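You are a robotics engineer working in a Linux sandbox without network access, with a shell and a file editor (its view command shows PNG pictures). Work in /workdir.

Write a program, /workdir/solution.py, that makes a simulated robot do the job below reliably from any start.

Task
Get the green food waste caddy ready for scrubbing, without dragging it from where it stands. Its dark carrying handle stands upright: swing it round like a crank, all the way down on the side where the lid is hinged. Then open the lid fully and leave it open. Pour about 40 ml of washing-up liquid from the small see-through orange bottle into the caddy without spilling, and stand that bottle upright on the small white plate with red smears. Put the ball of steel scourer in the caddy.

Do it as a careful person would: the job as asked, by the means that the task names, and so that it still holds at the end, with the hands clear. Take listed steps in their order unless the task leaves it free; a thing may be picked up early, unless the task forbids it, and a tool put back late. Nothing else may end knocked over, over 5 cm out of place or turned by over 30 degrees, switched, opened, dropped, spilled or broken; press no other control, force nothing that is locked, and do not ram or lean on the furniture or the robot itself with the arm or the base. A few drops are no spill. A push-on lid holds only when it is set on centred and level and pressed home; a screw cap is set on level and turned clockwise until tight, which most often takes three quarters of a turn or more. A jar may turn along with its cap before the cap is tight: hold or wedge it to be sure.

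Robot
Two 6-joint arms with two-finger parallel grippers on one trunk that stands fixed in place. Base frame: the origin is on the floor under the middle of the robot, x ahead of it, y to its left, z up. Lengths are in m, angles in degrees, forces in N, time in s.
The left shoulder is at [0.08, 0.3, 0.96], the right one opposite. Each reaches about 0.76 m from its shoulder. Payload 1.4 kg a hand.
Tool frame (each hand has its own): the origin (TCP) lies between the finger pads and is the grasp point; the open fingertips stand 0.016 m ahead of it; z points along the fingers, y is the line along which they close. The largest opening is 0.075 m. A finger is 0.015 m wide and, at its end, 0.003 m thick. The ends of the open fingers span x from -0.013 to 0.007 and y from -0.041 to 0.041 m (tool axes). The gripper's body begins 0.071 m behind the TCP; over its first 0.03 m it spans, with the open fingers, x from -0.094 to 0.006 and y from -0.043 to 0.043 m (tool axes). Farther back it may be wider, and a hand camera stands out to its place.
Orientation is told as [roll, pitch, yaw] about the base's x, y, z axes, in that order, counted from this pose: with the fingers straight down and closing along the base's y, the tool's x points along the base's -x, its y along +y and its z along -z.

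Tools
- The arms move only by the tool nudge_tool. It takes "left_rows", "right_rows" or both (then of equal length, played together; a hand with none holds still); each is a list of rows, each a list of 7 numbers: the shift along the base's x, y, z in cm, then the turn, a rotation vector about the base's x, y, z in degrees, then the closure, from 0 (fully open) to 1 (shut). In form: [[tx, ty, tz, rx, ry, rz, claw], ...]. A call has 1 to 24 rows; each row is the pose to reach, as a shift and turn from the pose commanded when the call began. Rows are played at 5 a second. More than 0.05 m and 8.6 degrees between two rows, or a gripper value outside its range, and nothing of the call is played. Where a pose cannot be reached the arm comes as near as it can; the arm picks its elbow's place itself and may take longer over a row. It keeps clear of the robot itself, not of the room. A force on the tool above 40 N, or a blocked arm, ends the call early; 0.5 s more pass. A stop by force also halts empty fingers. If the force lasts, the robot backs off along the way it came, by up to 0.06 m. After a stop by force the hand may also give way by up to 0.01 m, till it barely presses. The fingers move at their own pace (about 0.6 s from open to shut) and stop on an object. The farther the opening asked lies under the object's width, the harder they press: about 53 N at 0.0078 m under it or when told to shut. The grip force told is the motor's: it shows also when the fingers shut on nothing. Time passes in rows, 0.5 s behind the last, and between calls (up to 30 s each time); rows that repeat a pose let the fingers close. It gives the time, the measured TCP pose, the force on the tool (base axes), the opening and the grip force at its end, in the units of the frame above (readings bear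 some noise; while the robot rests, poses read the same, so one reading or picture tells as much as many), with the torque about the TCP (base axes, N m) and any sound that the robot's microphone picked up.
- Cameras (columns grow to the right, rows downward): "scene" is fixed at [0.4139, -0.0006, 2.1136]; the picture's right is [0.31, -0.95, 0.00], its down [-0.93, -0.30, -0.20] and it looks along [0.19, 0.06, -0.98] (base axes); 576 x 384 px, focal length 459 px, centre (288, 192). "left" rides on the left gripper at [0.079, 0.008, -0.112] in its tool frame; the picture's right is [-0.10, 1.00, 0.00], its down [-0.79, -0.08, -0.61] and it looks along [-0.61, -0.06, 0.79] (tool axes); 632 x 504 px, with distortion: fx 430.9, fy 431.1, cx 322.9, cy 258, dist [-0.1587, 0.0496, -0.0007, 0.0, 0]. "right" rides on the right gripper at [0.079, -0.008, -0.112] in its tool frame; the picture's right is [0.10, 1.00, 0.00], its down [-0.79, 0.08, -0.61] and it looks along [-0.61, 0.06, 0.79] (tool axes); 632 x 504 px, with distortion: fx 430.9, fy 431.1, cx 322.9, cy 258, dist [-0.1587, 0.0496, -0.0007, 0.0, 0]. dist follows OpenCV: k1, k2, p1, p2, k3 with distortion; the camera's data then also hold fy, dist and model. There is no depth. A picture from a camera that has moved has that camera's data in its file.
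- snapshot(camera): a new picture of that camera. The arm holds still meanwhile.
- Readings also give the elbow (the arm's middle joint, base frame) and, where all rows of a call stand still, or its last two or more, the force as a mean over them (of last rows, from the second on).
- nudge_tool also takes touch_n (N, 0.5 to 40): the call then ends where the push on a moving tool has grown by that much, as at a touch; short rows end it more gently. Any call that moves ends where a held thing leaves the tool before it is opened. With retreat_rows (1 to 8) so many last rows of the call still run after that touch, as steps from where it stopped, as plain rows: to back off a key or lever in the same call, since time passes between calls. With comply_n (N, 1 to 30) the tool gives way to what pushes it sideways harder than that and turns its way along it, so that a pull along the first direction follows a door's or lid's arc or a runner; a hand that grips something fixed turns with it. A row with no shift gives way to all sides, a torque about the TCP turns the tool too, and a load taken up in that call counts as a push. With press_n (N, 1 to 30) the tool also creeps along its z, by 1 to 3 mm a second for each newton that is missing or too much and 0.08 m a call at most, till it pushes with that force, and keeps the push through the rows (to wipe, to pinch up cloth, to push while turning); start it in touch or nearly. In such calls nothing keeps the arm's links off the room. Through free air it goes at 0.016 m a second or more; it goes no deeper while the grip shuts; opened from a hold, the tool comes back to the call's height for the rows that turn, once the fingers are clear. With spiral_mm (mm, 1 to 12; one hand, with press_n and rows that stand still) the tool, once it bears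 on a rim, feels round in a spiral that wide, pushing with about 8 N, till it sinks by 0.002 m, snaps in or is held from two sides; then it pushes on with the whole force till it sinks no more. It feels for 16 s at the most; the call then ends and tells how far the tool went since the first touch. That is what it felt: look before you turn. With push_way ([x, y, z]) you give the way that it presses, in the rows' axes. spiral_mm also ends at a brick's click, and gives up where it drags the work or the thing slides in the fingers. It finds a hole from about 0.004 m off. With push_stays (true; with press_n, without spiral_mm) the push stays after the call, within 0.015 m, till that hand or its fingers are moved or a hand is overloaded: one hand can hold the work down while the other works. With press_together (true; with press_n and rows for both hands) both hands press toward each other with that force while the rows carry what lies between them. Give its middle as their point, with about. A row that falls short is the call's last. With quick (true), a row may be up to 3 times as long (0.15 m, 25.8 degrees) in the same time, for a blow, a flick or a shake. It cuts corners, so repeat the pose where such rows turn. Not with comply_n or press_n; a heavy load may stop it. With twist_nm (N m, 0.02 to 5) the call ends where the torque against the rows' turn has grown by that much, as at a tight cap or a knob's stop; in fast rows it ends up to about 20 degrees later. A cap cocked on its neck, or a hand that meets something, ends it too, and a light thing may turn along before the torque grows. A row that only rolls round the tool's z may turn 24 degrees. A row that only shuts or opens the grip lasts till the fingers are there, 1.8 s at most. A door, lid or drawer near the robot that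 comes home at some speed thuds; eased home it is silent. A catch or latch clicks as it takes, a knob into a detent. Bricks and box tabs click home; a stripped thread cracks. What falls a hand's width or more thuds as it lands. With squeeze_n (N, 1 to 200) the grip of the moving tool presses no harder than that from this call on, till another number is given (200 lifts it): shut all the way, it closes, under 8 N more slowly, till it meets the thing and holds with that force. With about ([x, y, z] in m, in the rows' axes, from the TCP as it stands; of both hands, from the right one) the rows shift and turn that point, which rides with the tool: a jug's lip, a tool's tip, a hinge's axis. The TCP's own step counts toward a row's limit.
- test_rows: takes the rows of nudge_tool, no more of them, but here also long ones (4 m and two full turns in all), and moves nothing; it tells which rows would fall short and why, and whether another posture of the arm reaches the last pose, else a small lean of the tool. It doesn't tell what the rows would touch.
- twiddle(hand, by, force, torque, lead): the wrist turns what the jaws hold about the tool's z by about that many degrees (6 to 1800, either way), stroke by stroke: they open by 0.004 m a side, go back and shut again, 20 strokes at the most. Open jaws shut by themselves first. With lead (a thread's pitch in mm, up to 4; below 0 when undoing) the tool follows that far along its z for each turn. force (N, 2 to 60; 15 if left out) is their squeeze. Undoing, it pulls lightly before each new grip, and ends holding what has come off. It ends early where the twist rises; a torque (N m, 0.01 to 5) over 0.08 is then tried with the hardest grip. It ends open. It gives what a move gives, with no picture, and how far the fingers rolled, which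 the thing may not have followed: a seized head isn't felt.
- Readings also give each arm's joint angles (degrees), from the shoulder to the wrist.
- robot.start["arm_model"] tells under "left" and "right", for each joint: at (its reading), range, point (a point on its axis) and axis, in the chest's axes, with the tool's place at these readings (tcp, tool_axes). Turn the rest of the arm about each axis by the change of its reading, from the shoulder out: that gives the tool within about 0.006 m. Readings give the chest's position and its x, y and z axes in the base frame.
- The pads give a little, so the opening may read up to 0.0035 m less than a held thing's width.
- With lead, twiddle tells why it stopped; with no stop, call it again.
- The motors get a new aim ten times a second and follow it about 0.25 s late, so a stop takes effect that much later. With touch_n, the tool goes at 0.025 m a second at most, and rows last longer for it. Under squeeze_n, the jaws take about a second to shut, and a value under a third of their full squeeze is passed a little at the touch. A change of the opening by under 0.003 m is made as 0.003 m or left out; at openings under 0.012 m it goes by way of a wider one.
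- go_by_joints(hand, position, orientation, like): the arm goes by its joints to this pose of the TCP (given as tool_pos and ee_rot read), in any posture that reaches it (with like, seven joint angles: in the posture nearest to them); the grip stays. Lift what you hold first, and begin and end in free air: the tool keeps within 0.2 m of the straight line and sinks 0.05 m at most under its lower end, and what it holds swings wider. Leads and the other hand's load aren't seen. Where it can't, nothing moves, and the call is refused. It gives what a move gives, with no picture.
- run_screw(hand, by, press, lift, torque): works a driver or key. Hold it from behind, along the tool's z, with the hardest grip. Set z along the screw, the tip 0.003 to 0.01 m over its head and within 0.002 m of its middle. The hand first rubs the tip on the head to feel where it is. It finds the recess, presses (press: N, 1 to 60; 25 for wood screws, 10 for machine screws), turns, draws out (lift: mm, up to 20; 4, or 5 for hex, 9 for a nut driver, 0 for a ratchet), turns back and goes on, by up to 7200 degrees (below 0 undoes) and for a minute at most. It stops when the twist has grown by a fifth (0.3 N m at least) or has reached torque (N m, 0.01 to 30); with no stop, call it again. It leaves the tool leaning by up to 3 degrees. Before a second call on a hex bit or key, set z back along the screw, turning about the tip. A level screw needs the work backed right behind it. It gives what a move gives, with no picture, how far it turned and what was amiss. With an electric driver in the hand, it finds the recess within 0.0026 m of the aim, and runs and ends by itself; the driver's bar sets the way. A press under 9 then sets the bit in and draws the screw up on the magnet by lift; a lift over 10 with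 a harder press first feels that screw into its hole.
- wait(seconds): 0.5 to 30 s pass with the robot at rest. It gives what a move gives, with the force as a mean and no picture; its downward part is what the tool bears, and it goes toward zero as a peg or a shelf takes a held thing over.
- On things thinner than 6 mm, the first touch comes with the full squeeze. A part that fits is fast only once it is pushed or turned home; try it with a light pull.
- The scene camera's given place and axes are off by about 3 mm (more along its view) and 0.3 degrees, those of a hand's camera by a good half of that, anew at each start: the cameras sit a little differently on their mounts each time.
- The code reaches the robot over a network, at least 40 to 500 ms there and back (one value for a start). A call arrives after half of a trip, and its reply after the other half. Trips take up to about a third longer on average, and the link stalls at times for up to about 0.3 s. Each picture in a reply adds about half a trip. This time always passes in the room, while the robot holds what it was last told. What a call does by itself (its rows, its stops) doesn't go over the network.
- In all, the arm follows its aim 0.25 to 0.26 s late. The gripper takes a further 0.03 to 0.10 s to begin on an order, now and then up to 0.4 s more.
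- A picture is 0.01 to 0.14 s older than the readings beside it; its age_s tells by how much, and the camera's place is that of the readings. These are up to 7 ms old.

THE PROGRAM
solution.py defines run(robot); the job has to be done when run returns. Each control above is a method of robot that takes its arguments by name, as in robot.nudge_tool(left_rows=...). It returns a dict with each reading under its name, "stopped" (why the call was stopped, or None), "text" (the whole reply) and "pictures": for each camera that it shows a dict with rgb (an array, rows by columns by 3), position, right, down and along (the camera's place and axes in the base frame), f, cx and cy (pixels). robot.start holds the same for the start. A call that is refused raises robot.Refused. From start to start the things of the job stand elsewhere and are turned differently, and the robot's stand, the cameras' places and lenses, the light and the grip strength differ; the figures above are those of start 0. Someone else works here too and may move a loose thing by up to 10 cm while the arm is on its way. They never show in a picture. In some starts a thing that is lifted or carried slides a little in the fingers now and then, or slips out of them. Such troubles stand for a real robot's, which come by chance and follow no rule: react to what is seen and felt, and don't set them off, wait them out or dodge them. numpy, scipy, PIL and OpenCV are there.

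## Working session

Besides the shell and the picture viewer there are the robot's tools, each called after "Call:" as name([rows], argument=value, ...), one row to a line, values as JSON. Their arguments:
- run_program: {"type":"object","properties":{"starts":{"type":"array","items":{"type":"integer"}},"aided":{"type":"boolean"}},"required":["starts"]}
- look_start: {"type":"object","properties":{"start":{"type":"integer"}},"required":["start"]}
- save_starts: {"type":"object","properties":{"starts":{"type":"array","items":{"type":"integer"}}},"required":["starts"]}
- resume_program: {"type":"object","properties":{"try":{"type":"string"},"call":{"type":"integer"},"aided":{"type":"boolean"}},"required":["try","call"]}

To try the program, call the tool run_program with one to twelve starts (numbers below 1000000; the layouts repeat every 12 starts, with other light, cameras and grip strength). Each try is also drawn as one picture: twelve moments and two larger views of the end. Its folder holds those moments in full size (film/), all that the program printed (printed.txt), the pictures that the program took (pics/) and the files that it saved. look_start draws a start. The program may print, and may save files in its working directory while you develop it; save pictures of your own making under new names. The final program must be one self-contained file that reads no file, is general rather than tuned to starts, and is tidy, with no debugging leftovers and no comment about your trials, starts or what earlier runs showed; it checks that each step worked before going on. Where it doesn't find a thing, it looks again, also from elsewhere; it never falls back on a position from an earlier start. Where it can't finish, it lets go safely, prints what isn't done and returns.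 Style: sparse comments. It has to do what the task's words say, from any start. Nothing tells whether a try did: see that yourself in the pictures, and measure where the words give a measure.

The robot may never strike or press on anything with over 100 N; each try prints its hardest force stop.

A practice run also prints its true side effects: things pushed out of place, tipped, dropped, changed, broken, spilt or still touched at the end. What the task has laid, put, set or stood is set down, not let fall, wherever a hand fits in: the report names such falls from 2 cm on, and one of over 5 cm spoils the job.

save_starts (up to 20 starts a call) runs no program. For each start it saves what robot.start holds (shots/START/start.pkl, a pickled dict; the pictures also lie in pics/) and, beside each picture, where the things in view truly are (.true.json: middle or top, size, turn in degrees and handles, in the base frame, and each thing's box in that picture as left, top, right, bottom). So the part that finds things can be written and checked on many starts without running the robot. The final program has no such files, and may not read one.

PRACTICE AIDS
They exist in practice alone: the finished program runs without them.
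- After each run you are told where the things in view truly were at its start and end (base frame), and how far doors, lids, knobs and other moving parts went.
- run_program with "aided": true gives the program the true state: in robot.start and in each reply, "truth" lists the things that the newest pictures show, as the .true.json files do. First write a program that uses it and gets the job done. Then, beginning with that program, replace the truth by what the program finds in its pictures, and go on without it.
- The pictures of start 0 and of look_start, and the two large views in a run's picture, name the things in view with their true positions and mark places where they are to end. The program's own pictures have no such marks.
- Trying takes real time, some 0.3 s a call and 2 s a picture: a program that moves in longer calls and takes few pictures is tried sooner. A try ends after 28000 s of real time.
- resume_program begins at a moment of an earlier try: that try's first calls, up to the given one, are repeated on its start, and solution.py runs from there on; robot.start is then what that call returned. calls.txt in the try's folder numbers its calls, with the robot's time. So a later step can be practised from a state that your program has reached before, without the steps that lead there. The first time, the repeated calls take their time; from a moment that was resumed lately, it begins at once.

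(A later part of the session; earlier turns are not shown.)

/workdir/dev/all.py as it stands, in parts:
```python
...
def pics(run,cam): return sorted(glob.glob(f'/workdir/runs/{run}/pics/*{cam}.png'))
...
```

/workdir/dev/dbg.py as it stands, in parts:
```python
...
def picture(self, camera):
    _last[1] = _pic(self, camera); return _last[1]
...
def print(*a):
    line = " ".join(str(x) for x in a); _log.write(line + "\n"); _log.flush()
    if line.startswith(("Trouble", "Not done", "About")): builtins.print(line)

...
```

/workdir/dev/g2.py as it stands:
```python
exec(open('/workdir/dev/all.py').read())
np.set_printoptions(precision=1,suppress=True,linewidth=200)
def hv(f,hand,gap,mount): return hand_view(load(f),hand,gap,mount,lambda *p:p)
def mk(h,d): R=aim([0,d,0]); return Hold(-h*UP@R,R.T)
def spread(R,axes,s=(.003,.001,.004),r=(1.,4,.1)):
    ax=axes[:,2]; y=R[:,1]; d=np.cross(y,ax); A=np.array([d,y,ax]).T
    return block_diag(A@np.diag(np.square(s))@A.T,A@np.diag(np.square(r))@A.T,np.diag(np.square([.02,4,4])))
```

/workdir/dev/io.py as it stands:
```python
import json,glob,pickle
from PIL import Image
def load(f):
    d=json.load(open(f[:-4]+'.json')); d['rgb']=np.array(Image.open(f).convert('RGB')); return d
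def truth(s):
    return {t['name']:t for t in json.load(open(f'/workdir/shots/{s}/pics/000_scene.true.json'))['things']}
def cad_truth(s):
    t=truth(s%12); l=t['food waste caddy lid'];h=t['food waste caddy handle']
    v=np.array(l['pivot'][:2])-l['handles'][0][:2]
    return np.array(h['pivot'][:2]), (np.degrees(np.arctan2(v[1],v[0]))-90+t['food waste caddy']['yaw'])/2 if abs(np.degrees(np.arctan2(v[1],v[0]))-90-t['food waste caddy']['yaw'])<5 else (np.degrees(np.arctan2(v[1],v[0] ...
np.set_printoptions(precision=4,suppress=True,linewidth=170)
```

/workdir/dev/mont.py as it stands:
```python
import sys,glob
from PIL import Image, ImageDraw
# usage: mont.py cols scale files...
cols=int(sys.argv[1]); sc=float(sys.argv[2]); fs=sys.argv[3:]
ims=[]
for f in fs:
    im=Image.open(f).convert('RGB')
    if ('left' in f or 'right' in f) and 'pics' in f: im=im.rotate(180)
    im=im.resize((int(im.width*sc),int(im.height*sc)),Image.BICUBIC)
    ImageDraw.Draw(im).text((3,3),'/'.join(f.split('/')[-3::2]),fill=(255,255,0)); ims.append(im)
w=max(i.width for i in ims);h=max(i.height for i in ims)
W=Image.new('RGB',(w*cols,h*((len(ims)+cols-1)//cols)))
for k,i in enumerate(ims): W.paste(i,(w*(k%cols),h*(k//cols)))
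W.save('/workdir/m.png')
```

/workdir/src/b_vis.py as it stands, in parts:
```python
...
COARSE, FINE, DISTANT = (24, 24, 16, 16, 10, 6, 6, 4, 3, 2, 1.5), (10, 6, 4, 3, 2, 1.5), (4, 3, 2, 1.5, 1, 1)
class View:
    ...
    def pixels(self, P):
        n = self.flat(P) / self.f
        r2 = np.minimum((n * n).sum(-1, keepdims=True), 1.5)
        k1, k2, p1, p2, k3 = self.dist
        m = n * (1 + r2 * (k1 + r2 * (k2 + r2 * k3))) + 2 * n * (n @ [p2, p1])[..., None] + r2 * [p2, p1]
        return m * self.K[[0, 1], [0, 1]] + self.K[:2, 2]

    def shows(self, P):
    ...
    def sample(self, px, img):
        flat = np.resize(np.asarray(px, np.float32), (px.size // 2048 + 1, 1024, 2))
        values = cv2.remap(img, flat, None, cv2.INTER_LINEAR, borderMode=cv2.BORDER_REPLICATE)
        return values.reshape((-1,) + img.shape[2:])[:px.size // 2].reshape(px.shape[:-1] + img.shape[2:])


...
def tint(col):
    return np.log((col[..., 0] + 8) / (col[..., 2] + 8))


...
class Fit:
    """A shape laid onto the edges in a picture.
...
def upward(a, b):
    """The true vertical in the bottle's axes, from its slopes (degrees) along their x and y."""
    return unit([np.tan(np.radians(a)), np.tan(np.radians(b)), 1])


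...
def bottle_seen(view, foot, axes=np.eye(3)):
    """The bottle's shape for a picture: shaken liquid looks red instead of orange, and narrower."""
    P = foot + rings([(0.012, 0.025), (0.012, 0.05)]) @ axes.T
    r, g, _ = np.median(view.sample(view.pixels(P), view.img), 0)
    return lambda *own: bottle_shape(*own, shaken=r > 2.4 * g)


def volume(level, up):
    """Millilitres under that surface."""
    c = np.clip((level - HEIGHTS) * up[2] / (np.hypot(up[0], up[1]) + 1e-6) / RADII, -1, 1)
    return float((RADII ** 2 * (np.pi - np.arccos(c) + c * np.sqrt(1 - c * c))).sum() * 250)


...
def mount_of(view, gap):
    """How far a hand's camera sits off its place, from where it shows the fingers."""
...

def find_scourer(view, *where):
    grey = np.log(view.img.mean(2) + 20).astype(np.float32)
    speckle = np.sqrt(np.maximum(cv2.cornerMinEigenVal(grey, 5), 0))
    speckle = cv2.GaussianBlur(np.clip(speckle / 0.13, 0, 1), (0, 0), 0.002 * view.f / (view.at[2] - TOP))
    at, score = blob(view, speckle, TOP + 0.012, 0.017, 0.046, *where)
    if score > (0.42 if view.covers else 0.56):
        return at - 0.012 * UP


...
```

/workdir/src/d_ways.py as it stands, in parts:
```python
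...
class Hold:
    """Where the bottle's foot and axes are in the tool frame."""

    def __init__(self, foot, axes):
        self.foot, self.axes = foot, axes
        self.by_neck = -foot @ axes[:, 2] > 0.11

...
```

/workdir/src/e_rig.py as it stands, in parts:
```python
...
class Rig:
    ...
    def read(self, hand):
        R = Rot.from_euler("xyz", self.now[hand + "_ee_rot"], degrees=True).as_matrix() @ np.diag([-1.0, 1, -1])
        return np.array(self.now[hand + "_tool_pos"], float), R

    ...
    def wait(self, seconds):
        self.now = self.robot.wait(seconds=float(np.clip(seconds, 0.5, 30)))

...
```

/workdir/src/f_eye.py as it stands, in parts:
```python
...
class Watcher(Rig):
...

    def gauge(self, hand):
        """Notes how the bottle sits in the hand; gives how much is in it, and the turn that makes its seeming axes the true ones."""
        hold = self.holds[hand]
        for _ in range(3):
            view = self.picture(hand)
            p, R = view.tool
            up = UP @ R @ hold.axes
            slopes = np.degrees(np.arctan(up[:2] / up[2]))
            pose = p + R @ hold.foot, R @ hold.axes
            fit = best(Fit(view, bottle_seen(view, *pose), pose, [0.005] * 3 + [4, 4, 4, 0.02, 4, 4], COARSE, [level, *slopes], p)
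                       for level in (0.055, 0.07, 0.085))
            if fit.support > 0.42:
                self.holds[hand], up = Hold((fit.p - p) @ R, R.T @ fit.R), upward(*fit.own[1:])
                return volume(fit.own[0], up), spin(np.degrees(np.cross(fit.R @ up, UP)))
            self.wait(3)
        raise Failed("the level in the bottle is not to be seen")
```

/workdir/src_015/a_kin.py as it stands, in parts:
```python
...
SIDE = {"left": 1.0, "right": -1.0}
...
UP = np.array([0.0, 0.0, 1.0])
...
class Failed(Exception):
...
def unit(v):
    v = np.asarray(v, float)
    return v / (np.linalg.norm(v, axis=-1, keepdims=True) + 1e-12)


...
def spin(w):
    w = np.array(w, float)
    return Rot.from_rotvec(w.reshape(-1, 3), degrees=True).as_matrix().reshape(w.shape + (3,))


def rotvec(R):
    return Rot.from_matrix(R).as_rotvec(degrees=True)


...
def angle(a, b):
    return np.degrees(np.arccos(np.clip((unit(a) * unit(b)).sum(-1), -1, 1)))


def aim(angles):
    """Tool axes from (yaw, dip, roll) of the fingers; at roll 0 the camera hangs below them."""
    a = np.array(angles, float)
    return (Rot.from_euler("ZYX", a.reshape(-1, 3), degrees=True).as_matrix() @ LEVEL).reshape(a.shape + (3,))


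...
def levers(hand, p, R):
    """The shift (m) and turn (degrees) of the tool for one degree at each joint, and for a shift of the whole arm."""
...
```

View /workdir/m.png

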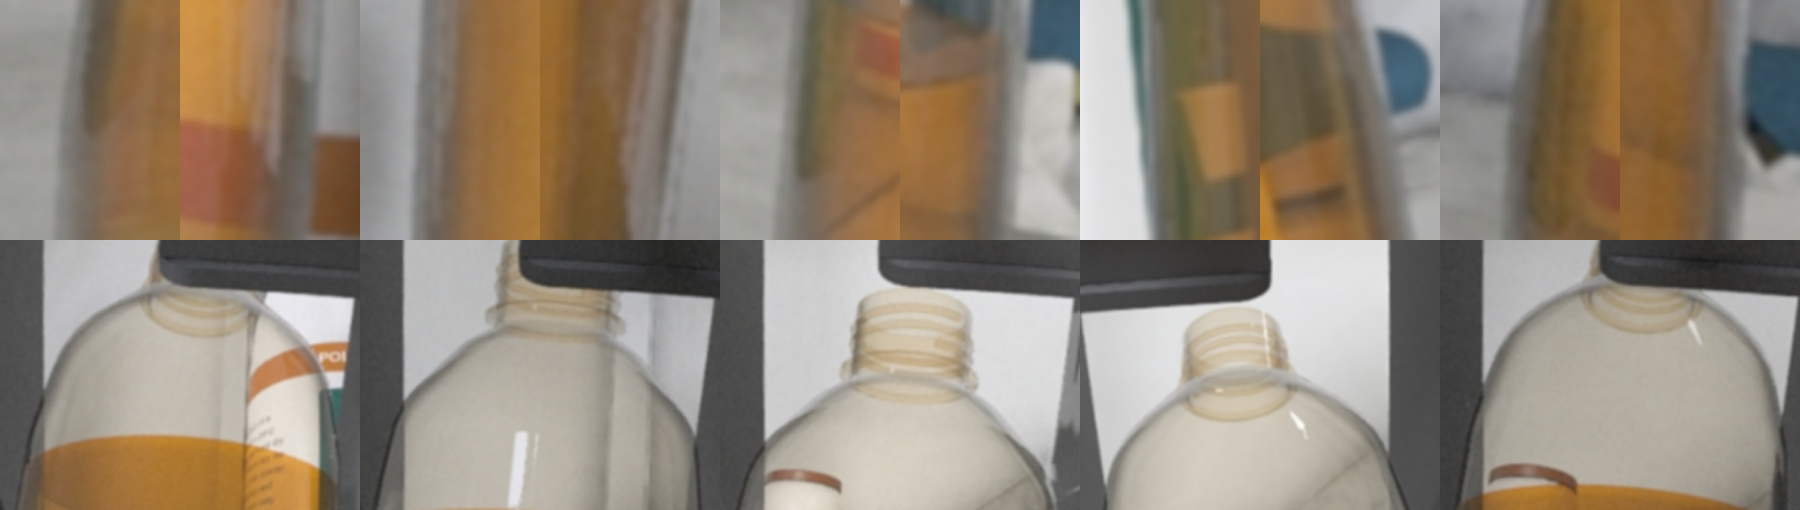

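```bash
cd /workdir && cat > dev/sag.py <<'E'
exec(open('/workdir/dev/all.py').read())
import re
np.set_printoptions(precision=2,suppress=True,linewidth=200)
D=[]
for f in glob.glob('/workdir/runs/*/moves.txt'):
    for l in open(f):
        for m in re.finditer(r'([lr]) n(\d+) cmd \[(.*?)\] \[(.*?)\] read \[(.*?)\] \[(.*?)\] F \[(.*?)\] gap ([\d.]+)',l):
            g=lambda k: np.array(m.group(k).replace(',',' ').split(),float)
            D.append((m.group(1),int(m.group(2)),g(3)/1e3,aim(g(4)),g(5)/1e3,aim(g(6)),float(m.group(8)),f))
print(len(D))
for name,sel in (('free',lambda d:d[6]>72 or d[6]<3 or 49<d[6]<51),('bottle',lambda d:65<d[6]<68)):
    S=[d for d in D if sel(d) and d[1]>=4]; Q=[];X=[];Z=[]
    for h,n,pc,Rc,pr,Rr,gap,f in S:
        hand={'l':'left','r':'right'}[h]; L=levers(hand,pc,Rc)[:,:6]
        e=np.r_[pr-pc,rotvec(Rr@Rc.T)]; W=np.array([1e3]*3+[1]*3)
        q=np.linalg.lstsq(L*W[:,None],e*W,rcond=1e-2)[0]; Q.append(q)
        X.append(np.hypot(pc[0]-.06,pc[1]-.3*SIDE[hand])); Z.append([1e3*e[2],e[3:]@np.cross(UP,unit((pc-[.06,.3*SIDE[hand],0])*[1,1,0]))])
    Q,X,Z=map(np.array,(Q,X,Z)); print(name,len(S),'joint mean',np.median(Q,0),'sd',Q.std(0))
    for lo in np.arange(.15,.75,.1):
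        k=(X>=lo)&(X<lo+.1)
        if k.sum()>2: print('  reach %.2f n %d'%(lo+.05,k.sum()),'dz',np.percentile(Z[k,0],[5,50,95]),'pitch',np.percentile(Z[k,1],[5,50,95]))
E
python3 dev/sag.py; sed -n 80,88p runs/020_start54/moves.txt | cut -c1-190; grep -n "plans\|glance\|STOP\|heard" runs/020_start54/log.txt | sed -n 5,16p | cut -c1-200
```

```text
57
free 10 joint mean [ 0.02 -0.46  0.29  0.1   0.11 -0.04] sd [0.36 0.45 0.67 0.54 0.6  0.38]
  reach 0.50 n 4 dz [0.15 2.5  4.  ] pitch [-0.35  0.01  0.19]
bottle 15 joint mean [ 0.29  0.72 -0.33  3.07  0.04 -0.3 ] sd [0.18 1.3  0.86 1.35 0.38 0.64]
  reach 0.40 n 7 dz [-15.7 -13.   28. ] pitch [-3.76  3.17  3.69]
  reach 0.60 n 7 dz [-39.6 -16.  -12. ] pitch [2.19 4.19 7.51]
20:  glance {'pla': [598, -285], 'bot': [820, -252], 'sco': [584, 188], 'can': [919, -197]}
22:plans: grip l 3.79; grip r 2.02; pour l 0.00; pour l 0.21; pour r 0.00; pour r 0.00; grip l 3.69; grip r 0.78; view r 0.00
27:plans: pour l 0.00; pour l 0.24; pour r 0.00; pour r 0.00; stand r 0.00
28:heard t135 crash
29:  glance {'pla': [929, -396], 'sco': [584, 188], 'can': [919, -197]}
30:STOP t146 stopped in row 6 (right hand): the force on the tool changed by as much as was asked; the  []
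32:plans: escape r 0.44
33:  glance {'pla': [929, -394], 'sco': [584, 188], 'can': [919, -197], 'bot': [607, -103]}
35:plans: grip l 1.39; grip r 0.00; pour l 0.00; pour l 0.26; pour r 0.00; pour r 0.00
38:  glance {'pla': [473, -468], 'sco': [584, 188], 'can': [919, -197], 'bot': [607, -103]}
39:plans: escape r 0.00
40:  glance {'pla': [929, -395], 'sco': [584, 188], 'can': [919, -197], 'bot': [607, -103]}sed: can't read runs/020_start54/moves.txt: No such file or directory
```

```bash
cd /workdir && cat >> dev/g2.py <<'E'
SETS=[('020_start48','left',['102','108','117','121'],mk(.084,18)),('020_start49','right',['095'],mk(.066,20)),('022_start49','right',['126','134','138','151','159','174'],mk(.066,20)),('015_start11','right',['097','104','114','140','146'],mk(.066,20))]
def views():
    for run,hand,ids,hold in SETS:
        mount=mount_of(hv(pics(run,hand)[0],hand,.0749,0),.0749)
        for i in ids: yield run,i,hv(f'/workdir/runs/{run}/pics/{i}_{hand}.png',hand,.0664,mount),hold
def wide(v,hold,hs=(.066,.076,.086),dips=(10,20,30)):
    p,R=v.tool; F=[]
    for h in hs:
      for dip in dips:
        hold=mk(h,dip); axes=R@hold.axes; foot=p+R@hold.foot; up=UP@axes; sl=np.degrees(np.arctan(up[:2]/up[2]))
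        F+= [Fit(v,bottle_seen(v,foot,axes),(foot,axes),spread(R,axes),COARSE,[l,*sl],p) for l in (.045,.075)]
    return sorted(F,key=lambda f:-f.evidence)
def tell(v,fit):
    p,R=v.tool; up=upward(*fit.own[1:3])
    return 'ev %.0f sup %.2f tcp %s dip %.1f ml %.1f tilt %.1f lean %.1f'%(fit.evidence,fit.support,1e3*(p-fit.p)@fit.R,np.degrees(np.arcsin(-fit.R[:,2]@R[:,2])),volume(fit.own[0],up),angle(up,UP),angle(up,UP)-angle(fit.R[:,2],UP))
E
cat > t.py <<'E'
exec(open('/workdir/dev/g2.py').read())
import matplotlib; matplotlib.use('Agg'); import matplotlib.pyplot as plt
fig,ax=plt.subplots(4,4,figsize=(18,11)); ax=ax.ravel()
for k,(run,i,v,hold) in enumerate(views()):
    fit=wide(v,hold)[0]; print(run,i,tell(v,fit))
    # side profile in mm from the axis
    for z,c in ((.015,'r'),(.035,'b')):
      for s,ls in ((1,'-'),(-1,'--')):
        c0=fit.p+z*fit.R[:,2]; d=c0-v.at; d=d-(d@fit.R[:,2])*fit.R[:,2]; D=np.linalg.norm(d); d/=D; side=s*np.cross(fit.R[:,2],d)
        r=np.linspace(.026,.038,60); P=c0+(r[:,None]*(side*np.sqrt(1-(r/D)**2)[:,None]-d*(r/D)[:,None]))
        col=np.mean([v.sample(v.pixels(P+dz*fit.R[:,2]),v.img) for dz in np.linspace(-.003,.003,7)],0)
        ax[k].plot(r*1e3,tint(col),c+ls); ax[k].plot(r*1e3,col.mean(1)/120,'k'+ls,lw=.6)
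    ax[k].axvline(33.65,c='g'); ax[k].axvline(32.3,c='orange'); ax[k].set_title(run+i)
plt.tight_layout(); plt.savefig('m.png',dpi=80)
E
python3 t.py
```

```text
Traceback (most recent call last):
  File "/workdir/t.py", line 2, in <module>
    import matplotlib; matplotlib.use('Agg'); import matplotlib.pyplot as plt
    ^^^^^^^^^^^^^^^^^
ModuleNotFoundError: No module named 'matplotlib'
```

View /workdir/m.png

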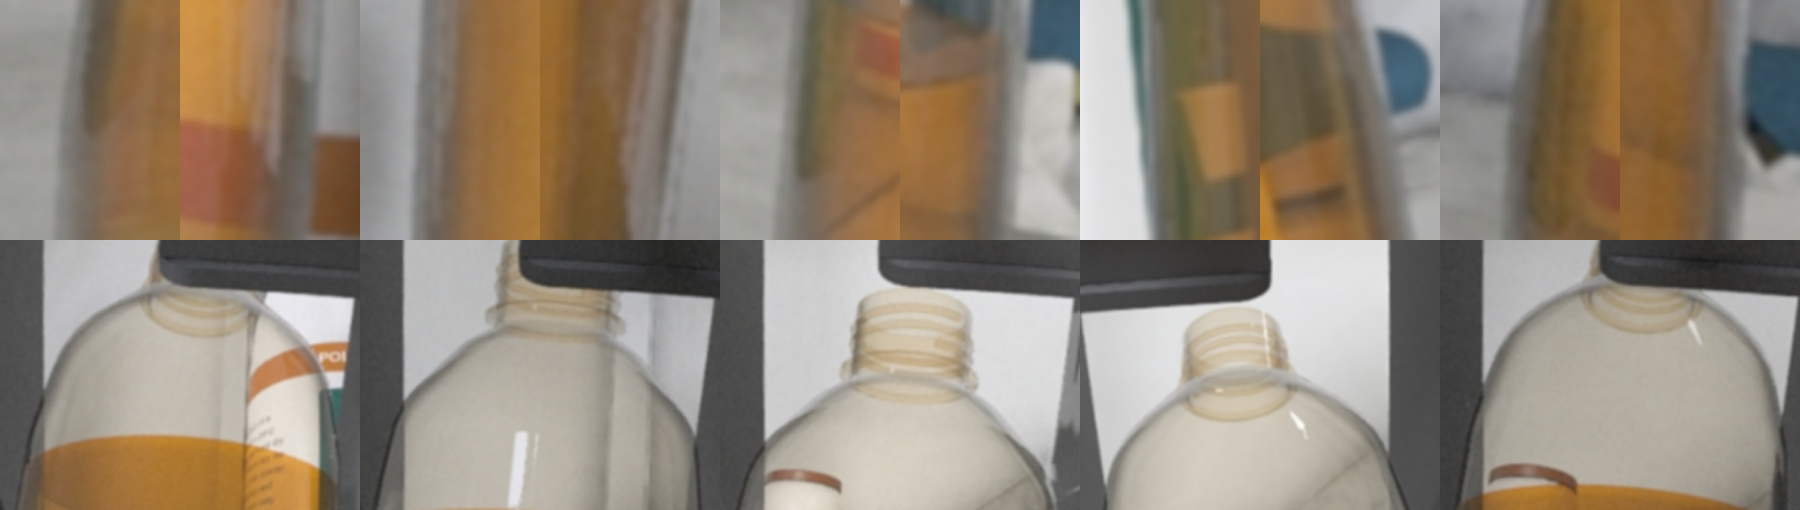

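```bash
cd /workdir && cat > t.py <<'E'
exec(open('/workdir/dev/g2.py').read())
T=[];B=[];r=np.linspace(.027,.036,19)
for k,(run,i,v,hold) in enumerate(views()):
    fit=wide(v,hold)[0]; out=[]
    for z in (.015,.035):
      for s in (1,-1):
        c0=fit.p+z*fit.R[:,2]; d=c0-v.at; d=d-(d@fit.R[:,2])*fit.R[:,2]; D=np.linalg.norm(d); d/=D; side=s*np.cross(fit.R[:,2],d)
        P=c0+(r[:,None]*(side*np.sqrt(1-(r/D)**2)[:,None]-d*(r/D)[:,None]))
        if not v.shows(P).all(): continue
        col=np.mean([v.sample(v.pixels(P+dz*fit.R[:,2]),v.img) for dz in np.linspace(-.003,.003,7)],0)
        T.append(tint(col)); B.append(col.mean(1)/col[-1].mean())
    print(run,i,tell(v,fit))
np.set_printoptions(precision=2)
print(r*1e3)
for q in (20,50,80): print('tint',np.percentile(T,q,0))
for q in (20,50,80): print('lum ',np.percentile(B,q,0))
E
python3 t.py
```

```text
020_start48 102 ev 87 sup 0.64 tcp [ 0.8 -0.3 84.4] dip 18.3 ml 284.5 tilt 40.7 lean -2.2
020_start48 108 ev 102 sup 0.69 tcp [ 0.4 -0.3 84. ] dip 17.6 ml 283.7 tilt 42.3 lean -2.6
020_start48 117 ev 124 sup 0.76 tcp [-1.9  0.1 83.7] dip 12.3 ml 218.2 tilt 42.3 lean -2.0
020_start48 121 ev 102 sup 0.71 tcp [-1.5 -0.5 83.1] dip 16.5 ml 215.5 tilt 3.0 lean 1.5
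020_start49 095 ev 67 sup 0.62 tcp [-1.1 -0.8 64.9] dip 21.3 ml 234.8 tilt 2.1 lean -0.6
022_start49 126 ev 66 sup 0.59 tcp [ 1.2 -0.1 76.4] dip 19.0 ml 235.3 tilt 6.9 lean 0.9
022_start49 134 ev 72 sup 0.61 tcp [-2.1 -0.4 76.3] dip 32.8 ml 224.8 tilt 13.5 lean 2.9
022_start49 138 ev 101 sup 0.68 tcp [-2.3 -0.1 75.6] dip 31.6 ml 227.5 tilt 55.8 lean 2.1
022_start49 151 ev 86 sup 0.68 tcp [-2.6 -0.5 76.3] dip 32.1 ml 144.1 tilt 15.6 lean 2.5
022_start49 159 ev 101 sup 0.73 tcp [ 2.5 -0.2 89.8] dip 27.4 ml 149.2 tilt 1.3 lean 0.5
022_start49 174 ev 101 sup 0.73 tcp [ 3.  -0.1 88.9] dip 28.1 ml 146.2 tilt 2.6 lean 0.6
015_start11 097 ev 98 sup 0.76 tcp [ 0.4  0.5 63.9] dip 19.4 ml 230.4 tilt 2.6 lean -2.8
015_start11 104 ev 66 sup 0.59 tcp [ 0.8  0.  63.8] dip 19.3 ml 231.7 tilt 46.3 lean -1.7
015_start11 114 ev 65 sup 0.59 tcp [ 0.7  0.  63.8] dip 19.4 ml 225.2 tilt 47.6 lean -1.6
015_start11 140 ev 69 sup 0.64 tcp [ 0.6 -0.1 63.9] dip 18.6 ml 206.1 tilt 49.0 lean -0.9
015_start11 146 ev 110 sup 0.81 tcp [ 0.6 -0.1 63.9] dip 19.2 ml 202.0 tilt 1.3 lean -1.7
[27.  27.5 28.  28.5 29.  29.5 30.  30.5 31.  31.5 32.  32.5 33.  33.5 34.  34.5 35.  35.5 36. ]
tint [ 0.81  0.79  0.75  0.71  0.67  0.64  0.59  0.48  0.34  0.27  0.18  0.1   0.05  0.01 -0.01 -0.02 -0.02 -0.02 -0.02]
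tint [1.1  1.07 1.05 1.   0.92 0.88 0.81 0.71 0.58 0.46 0.34 0.22 0.12 0.05 0.02 0.   0.   0.   0.  ]
tint [1.29 1.29 1.28 1.25 1.21 1.12 1.04 0.91 0.76 0.65 0.47 0.3  0.18 0.1  0.07 0.04 0.04 0.04 0.04]
lum  [0.48 0.48 0.48 0.49 0.49 0.49 0.49 0.5  0.52 0.51 0.5  0.52 0.56 0.69 0.85 0.93 0.97 0.99 1.  ]
lum  [0.58 0.58 0.57 0.58 0.58 0.58 0.57 0.57 0.58 0.59 0.61 0.64 0.7  0.81 0.97 1.   1.   1.   1.  ]
lum  [0.76 0.73 0.76 0.83 0.85 0.89 0.88 0.82 0.75 0.74 0.76 0.9  0.98 0.98 1.01 1.02 1.02 1.01 1.  ]
```

```bash
cd /workdir && python3 - <<'E'
import re
s=open('src/f_eye.py').read()
i=s.index("    def gauge(self, hand):")
s=s[:i]+'''    def gauge(self, hand):
        """Notes how the bottle sits in the hand; gives how much is in it, and the turn that makes its seeming axes the true ones."""
        for _ in range(3):
            view = self.picture(hand)
            fit, (p, R) = held_bottle(view, self.holds[hand]), view.tool
            if fit.support > 0.45:
                self.holds[hand], up = Hold((fit.p - p) @ R, R.T @ fit.R, gauged=True), upward(*fit.own[1:])
                return volume(fit.own[0], up), spin(np.degrees(np.cross(fit.R @ up, UP)))
            self.wait(3)
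        raise Failed("the level in the bottle is not to be seen")
'''
open('src/f_eye.py','w').write(s)
s=open('src/b_vis.py').read()
s=s.replace('''def find_scourer(view''','''def held_bottle(view, hold):
    """The fit of the bottle in the hand. It may have slid or pivoted between the fingers, but only clear signs count for that."""
    p, R = view.tool
    shape = bottle_seen(view, p + R @ hold.foot, R @ hold.axes)

    def laid(level, slide=0.0, pivot=0.0, give=1.0):
        turn = spin(pivot * R[:, 1]) @ R
        axes = turn @ hold.axes
        ways = np.array([np.cross(R[:, 1], axes[:, 2]), R[:, 1], axes[:, 2]])
        doubt = block_diag(*(ways.T @ np.diag(np.square(d) * give ** 2) @ ways for d in ([0.003, 0.001, 0.004], [1, 4, 0.1])),
                           np.diag(np.square([0.02, 4, 4])))
        slopes = np.degrees(np.arctan(axes[2, :2] / axes[2, 2]))
        return Fit(view, shape, (p + turn @ hold.foot - slide * axes[:, 2], axes), doubt, COARSE, [level + slide, *slopes], p)

    same = best(laid(level, give=0.1 if hold.gauged else 1) for level in (0.025, 0.04, 0.055, 0.07, 0.085))
    moved = best(laid(same.own[0], slide, pivot) for slide in (-0.007, 0, 0.007, 0.014, 0.021) for pivot in (-12, 0, 12))
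    return moved if moved.evidence > same.evidence + 15 else same


def find_scourer(view''')
open('src/b_vis.py','w').write(s)
s=open('src/d_ways.py').read()
s=s.replace('''    def __init__(self, foot, axes):
        self.foot, self.axes = foot, axes
''','''    def __init__(self, foot, axes, gauged=False):
        self.foot, self.axes, self.gauged = foot, axes, gauged
''')
open('src/d_ways.py','w').write(s)
E
cat > t.py <<'E'
exec(open('/workdir/dev/g2.py').read())
last=None; _b=best; L=[]
def best(f): L.append(_b(f)); return L[-1]
for k,(run,i,v,hold) in enumerate(views()):
    if run!=last: h=hold
    last=run; t=time.time(); fit=held_bottle(v,h); p,R=v.tool; h=Hold((fit.p - p) @ R, R.T @ fit.R, True)
    print(run,i,'%.1fs'%(time.time()-t),'same %.0f moved %.0f |'%(L[-2].evidence,L[-1].evidence),tell(v,fit))
E
python3 t.py
```

```text
020_start48 102 2.4s same 91 moved 89 | ev 91 sup 0.65 tcp [ 0.8 -0.2 84.8] dip 18.1 ml 285.2 tilt 40.5 lean -2.3
020_start48 108 2.3s same 101 moved 103 | ev 101 sup 0.68 tcp [ 0.8 -0.2 84.7] dip 18.0 ml 284.9 tilt 41.9 lean -2.7
020_start48 117 2.4s same 111 moved 127 | ev 127 sup 0.77 tcp [ 0.3 -0.3 85.4] dip 16.1 ml 223.0 tilt 42.5 lean -2.7
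020_start48 121 2.4s same 72 moved 102 | ev 102 sup 0.71 tcp [-1.8 -0.5 83. ] dip 15.7 ml 215.3 tilt 2.9 lean 1.3
020_start49 095 2.2s same 67 moved 67 | ev 67 sup 0.62 tcp [-1.1 -0.8 64.9] dip 21.3 ml 234.8 tilt 2.1 lean -0.6
022_start49 126 2.4s same 29 moved 66 | ev 66 sup 0.59 tcp [ 2.2 -0.1 77.5] dip 20.0 ml 237.8 tilt 6.1 lean 0.7
022_start49 134 2.3s same -1 moved 81 | ev 81 sup 0.65 tcp [-0.3 -0.  78.1] dip 35.8 ml 230.7 tilt 16.2 lean 2.6
022_start49 138 2.5s same 94 moved 111 | ev 111 sup 0.71 tcp [ 2.8  0.2 78.3] dip 42.6 ml 234.6 tilt 57.6 lean 1.6
022_start49 151 2.3s same 86 moved 90 | ev 86 sup 0.68 tcp [ 2.8  0.2 78.4] dip 42.4 ml 150.9 tilt 25.4 lean 2.0
022_start49 159 2.2s same -11 moved 99 | ev 99 sup 0.73 tcp [ 2.8  0.1 89. ] dip 27.2 ml 146.8 tilt 1.3 lean 0.9
022_start49 174 2.4s same 103 moved 101 | ev 103 sup 0.74 tcp [ 2.9  0.1 89. ] dip 27.1 ml 146.8 tilt 1.7 lean 0.8
015_start11 097 2.4s same 98 moved 98 | ev 98 sup 0.76 tcp [ 0.3  0.5 63.9] dip 19.4 ml 230.4 tilt 2.6 lean -2.8
015_start11 104 2.4s same 27 moved 66 | ev 66 sup 0.59 tcp [ 0.8 -0.  63.7] dip 19.3 ml 231.7 tilt 46.3 lean -1.7
015_start11 114 2.3s same 64 moved 60 | ev 64 sup 0.59 tcp [ 0.8 -0.  63.8] dip 19.3 ml 225.5 tilt 47.7 lean -1.6
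015_start11 140 2.3s same 68 moved 68 | ev 68 sup 0.67 tcp [ 0.8 -0.  63.8] dip 19.4 ml 207.4 tilt 48.6 lean -1.0
015_start11 146 2.3s same 110 moved 110 | ev 110 sup 0.81 tcp [ 0.8 -0.  63.8] dip 19.4 ml 201.5 tilt 1.3 lean -1.5
```

```bash
cd /workdir && sed -n 14,21p runs/022_start49/moves.txt | cut -c1-170; ls runs/022_start49/film; python3 dev/mont.py 3 0.9 $(ls runs/022_start49/film/* | sed -n '2,7p')
```

```text
14 130.5 nudge_tool r n3 cmd [ 649. -202.  954.] [52.1 21.2  0.7] read [ 647. -202.  962.] [52.4 20.5  0. ] F [-7.6, -0.1, 0.8] gap 74.9
15 132.1 nudge_tool r n3 cmd [ 649. -202.  954.] [52.1 21.2  0.7] read [ 647. -201.  962.] [52.5 20.7  0.4] F [-5.6, 0.1, 0.7] gap 66.7
16 134.3 nudge_tool r n5 cmd [ 649. -202.  989.] [52.1 21.2  0.7] read [ 646. -202.  977.] [52.8 22.4  2.2] F [1.3, 0.3, -2.0] gap 67.1
17 135.3 nudge_tool r n2 cmd [ 650. -201. 1001.] [52.1 21.2  0.7] read [ 644. -202.  982.] [53.  23.6  3.6] F [-7.7, 0.5, -4.0] gap 67.1
18 137.6 wait 
19 snap right #5
20 146.1 nudge_tool r n24 cmd [ 382.  -96. 1259.] [39.7 24.8  2.7] read [ 378.  -96. 1245.] [40.3 28.4  3.2] F [-2.8, -2.4, -10.5] gap 66.3
21 149.7 nudge_tool r n14 cmd [ 523.   61. 1153.] [12.1 21.2 -0.1] read [ 518.   59. 1137.] [12.  24.7 -2.7] F [3.7, 3.5, 2.3] gap 66.3
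00_0s.png
01_26s.png
02_46s.png
03_72s.png
04_91s.png
05_112s.png
06_135s.png
07_172s.png
08_194s.png
09_220s.png
10_243s.png
11_273s.png
```

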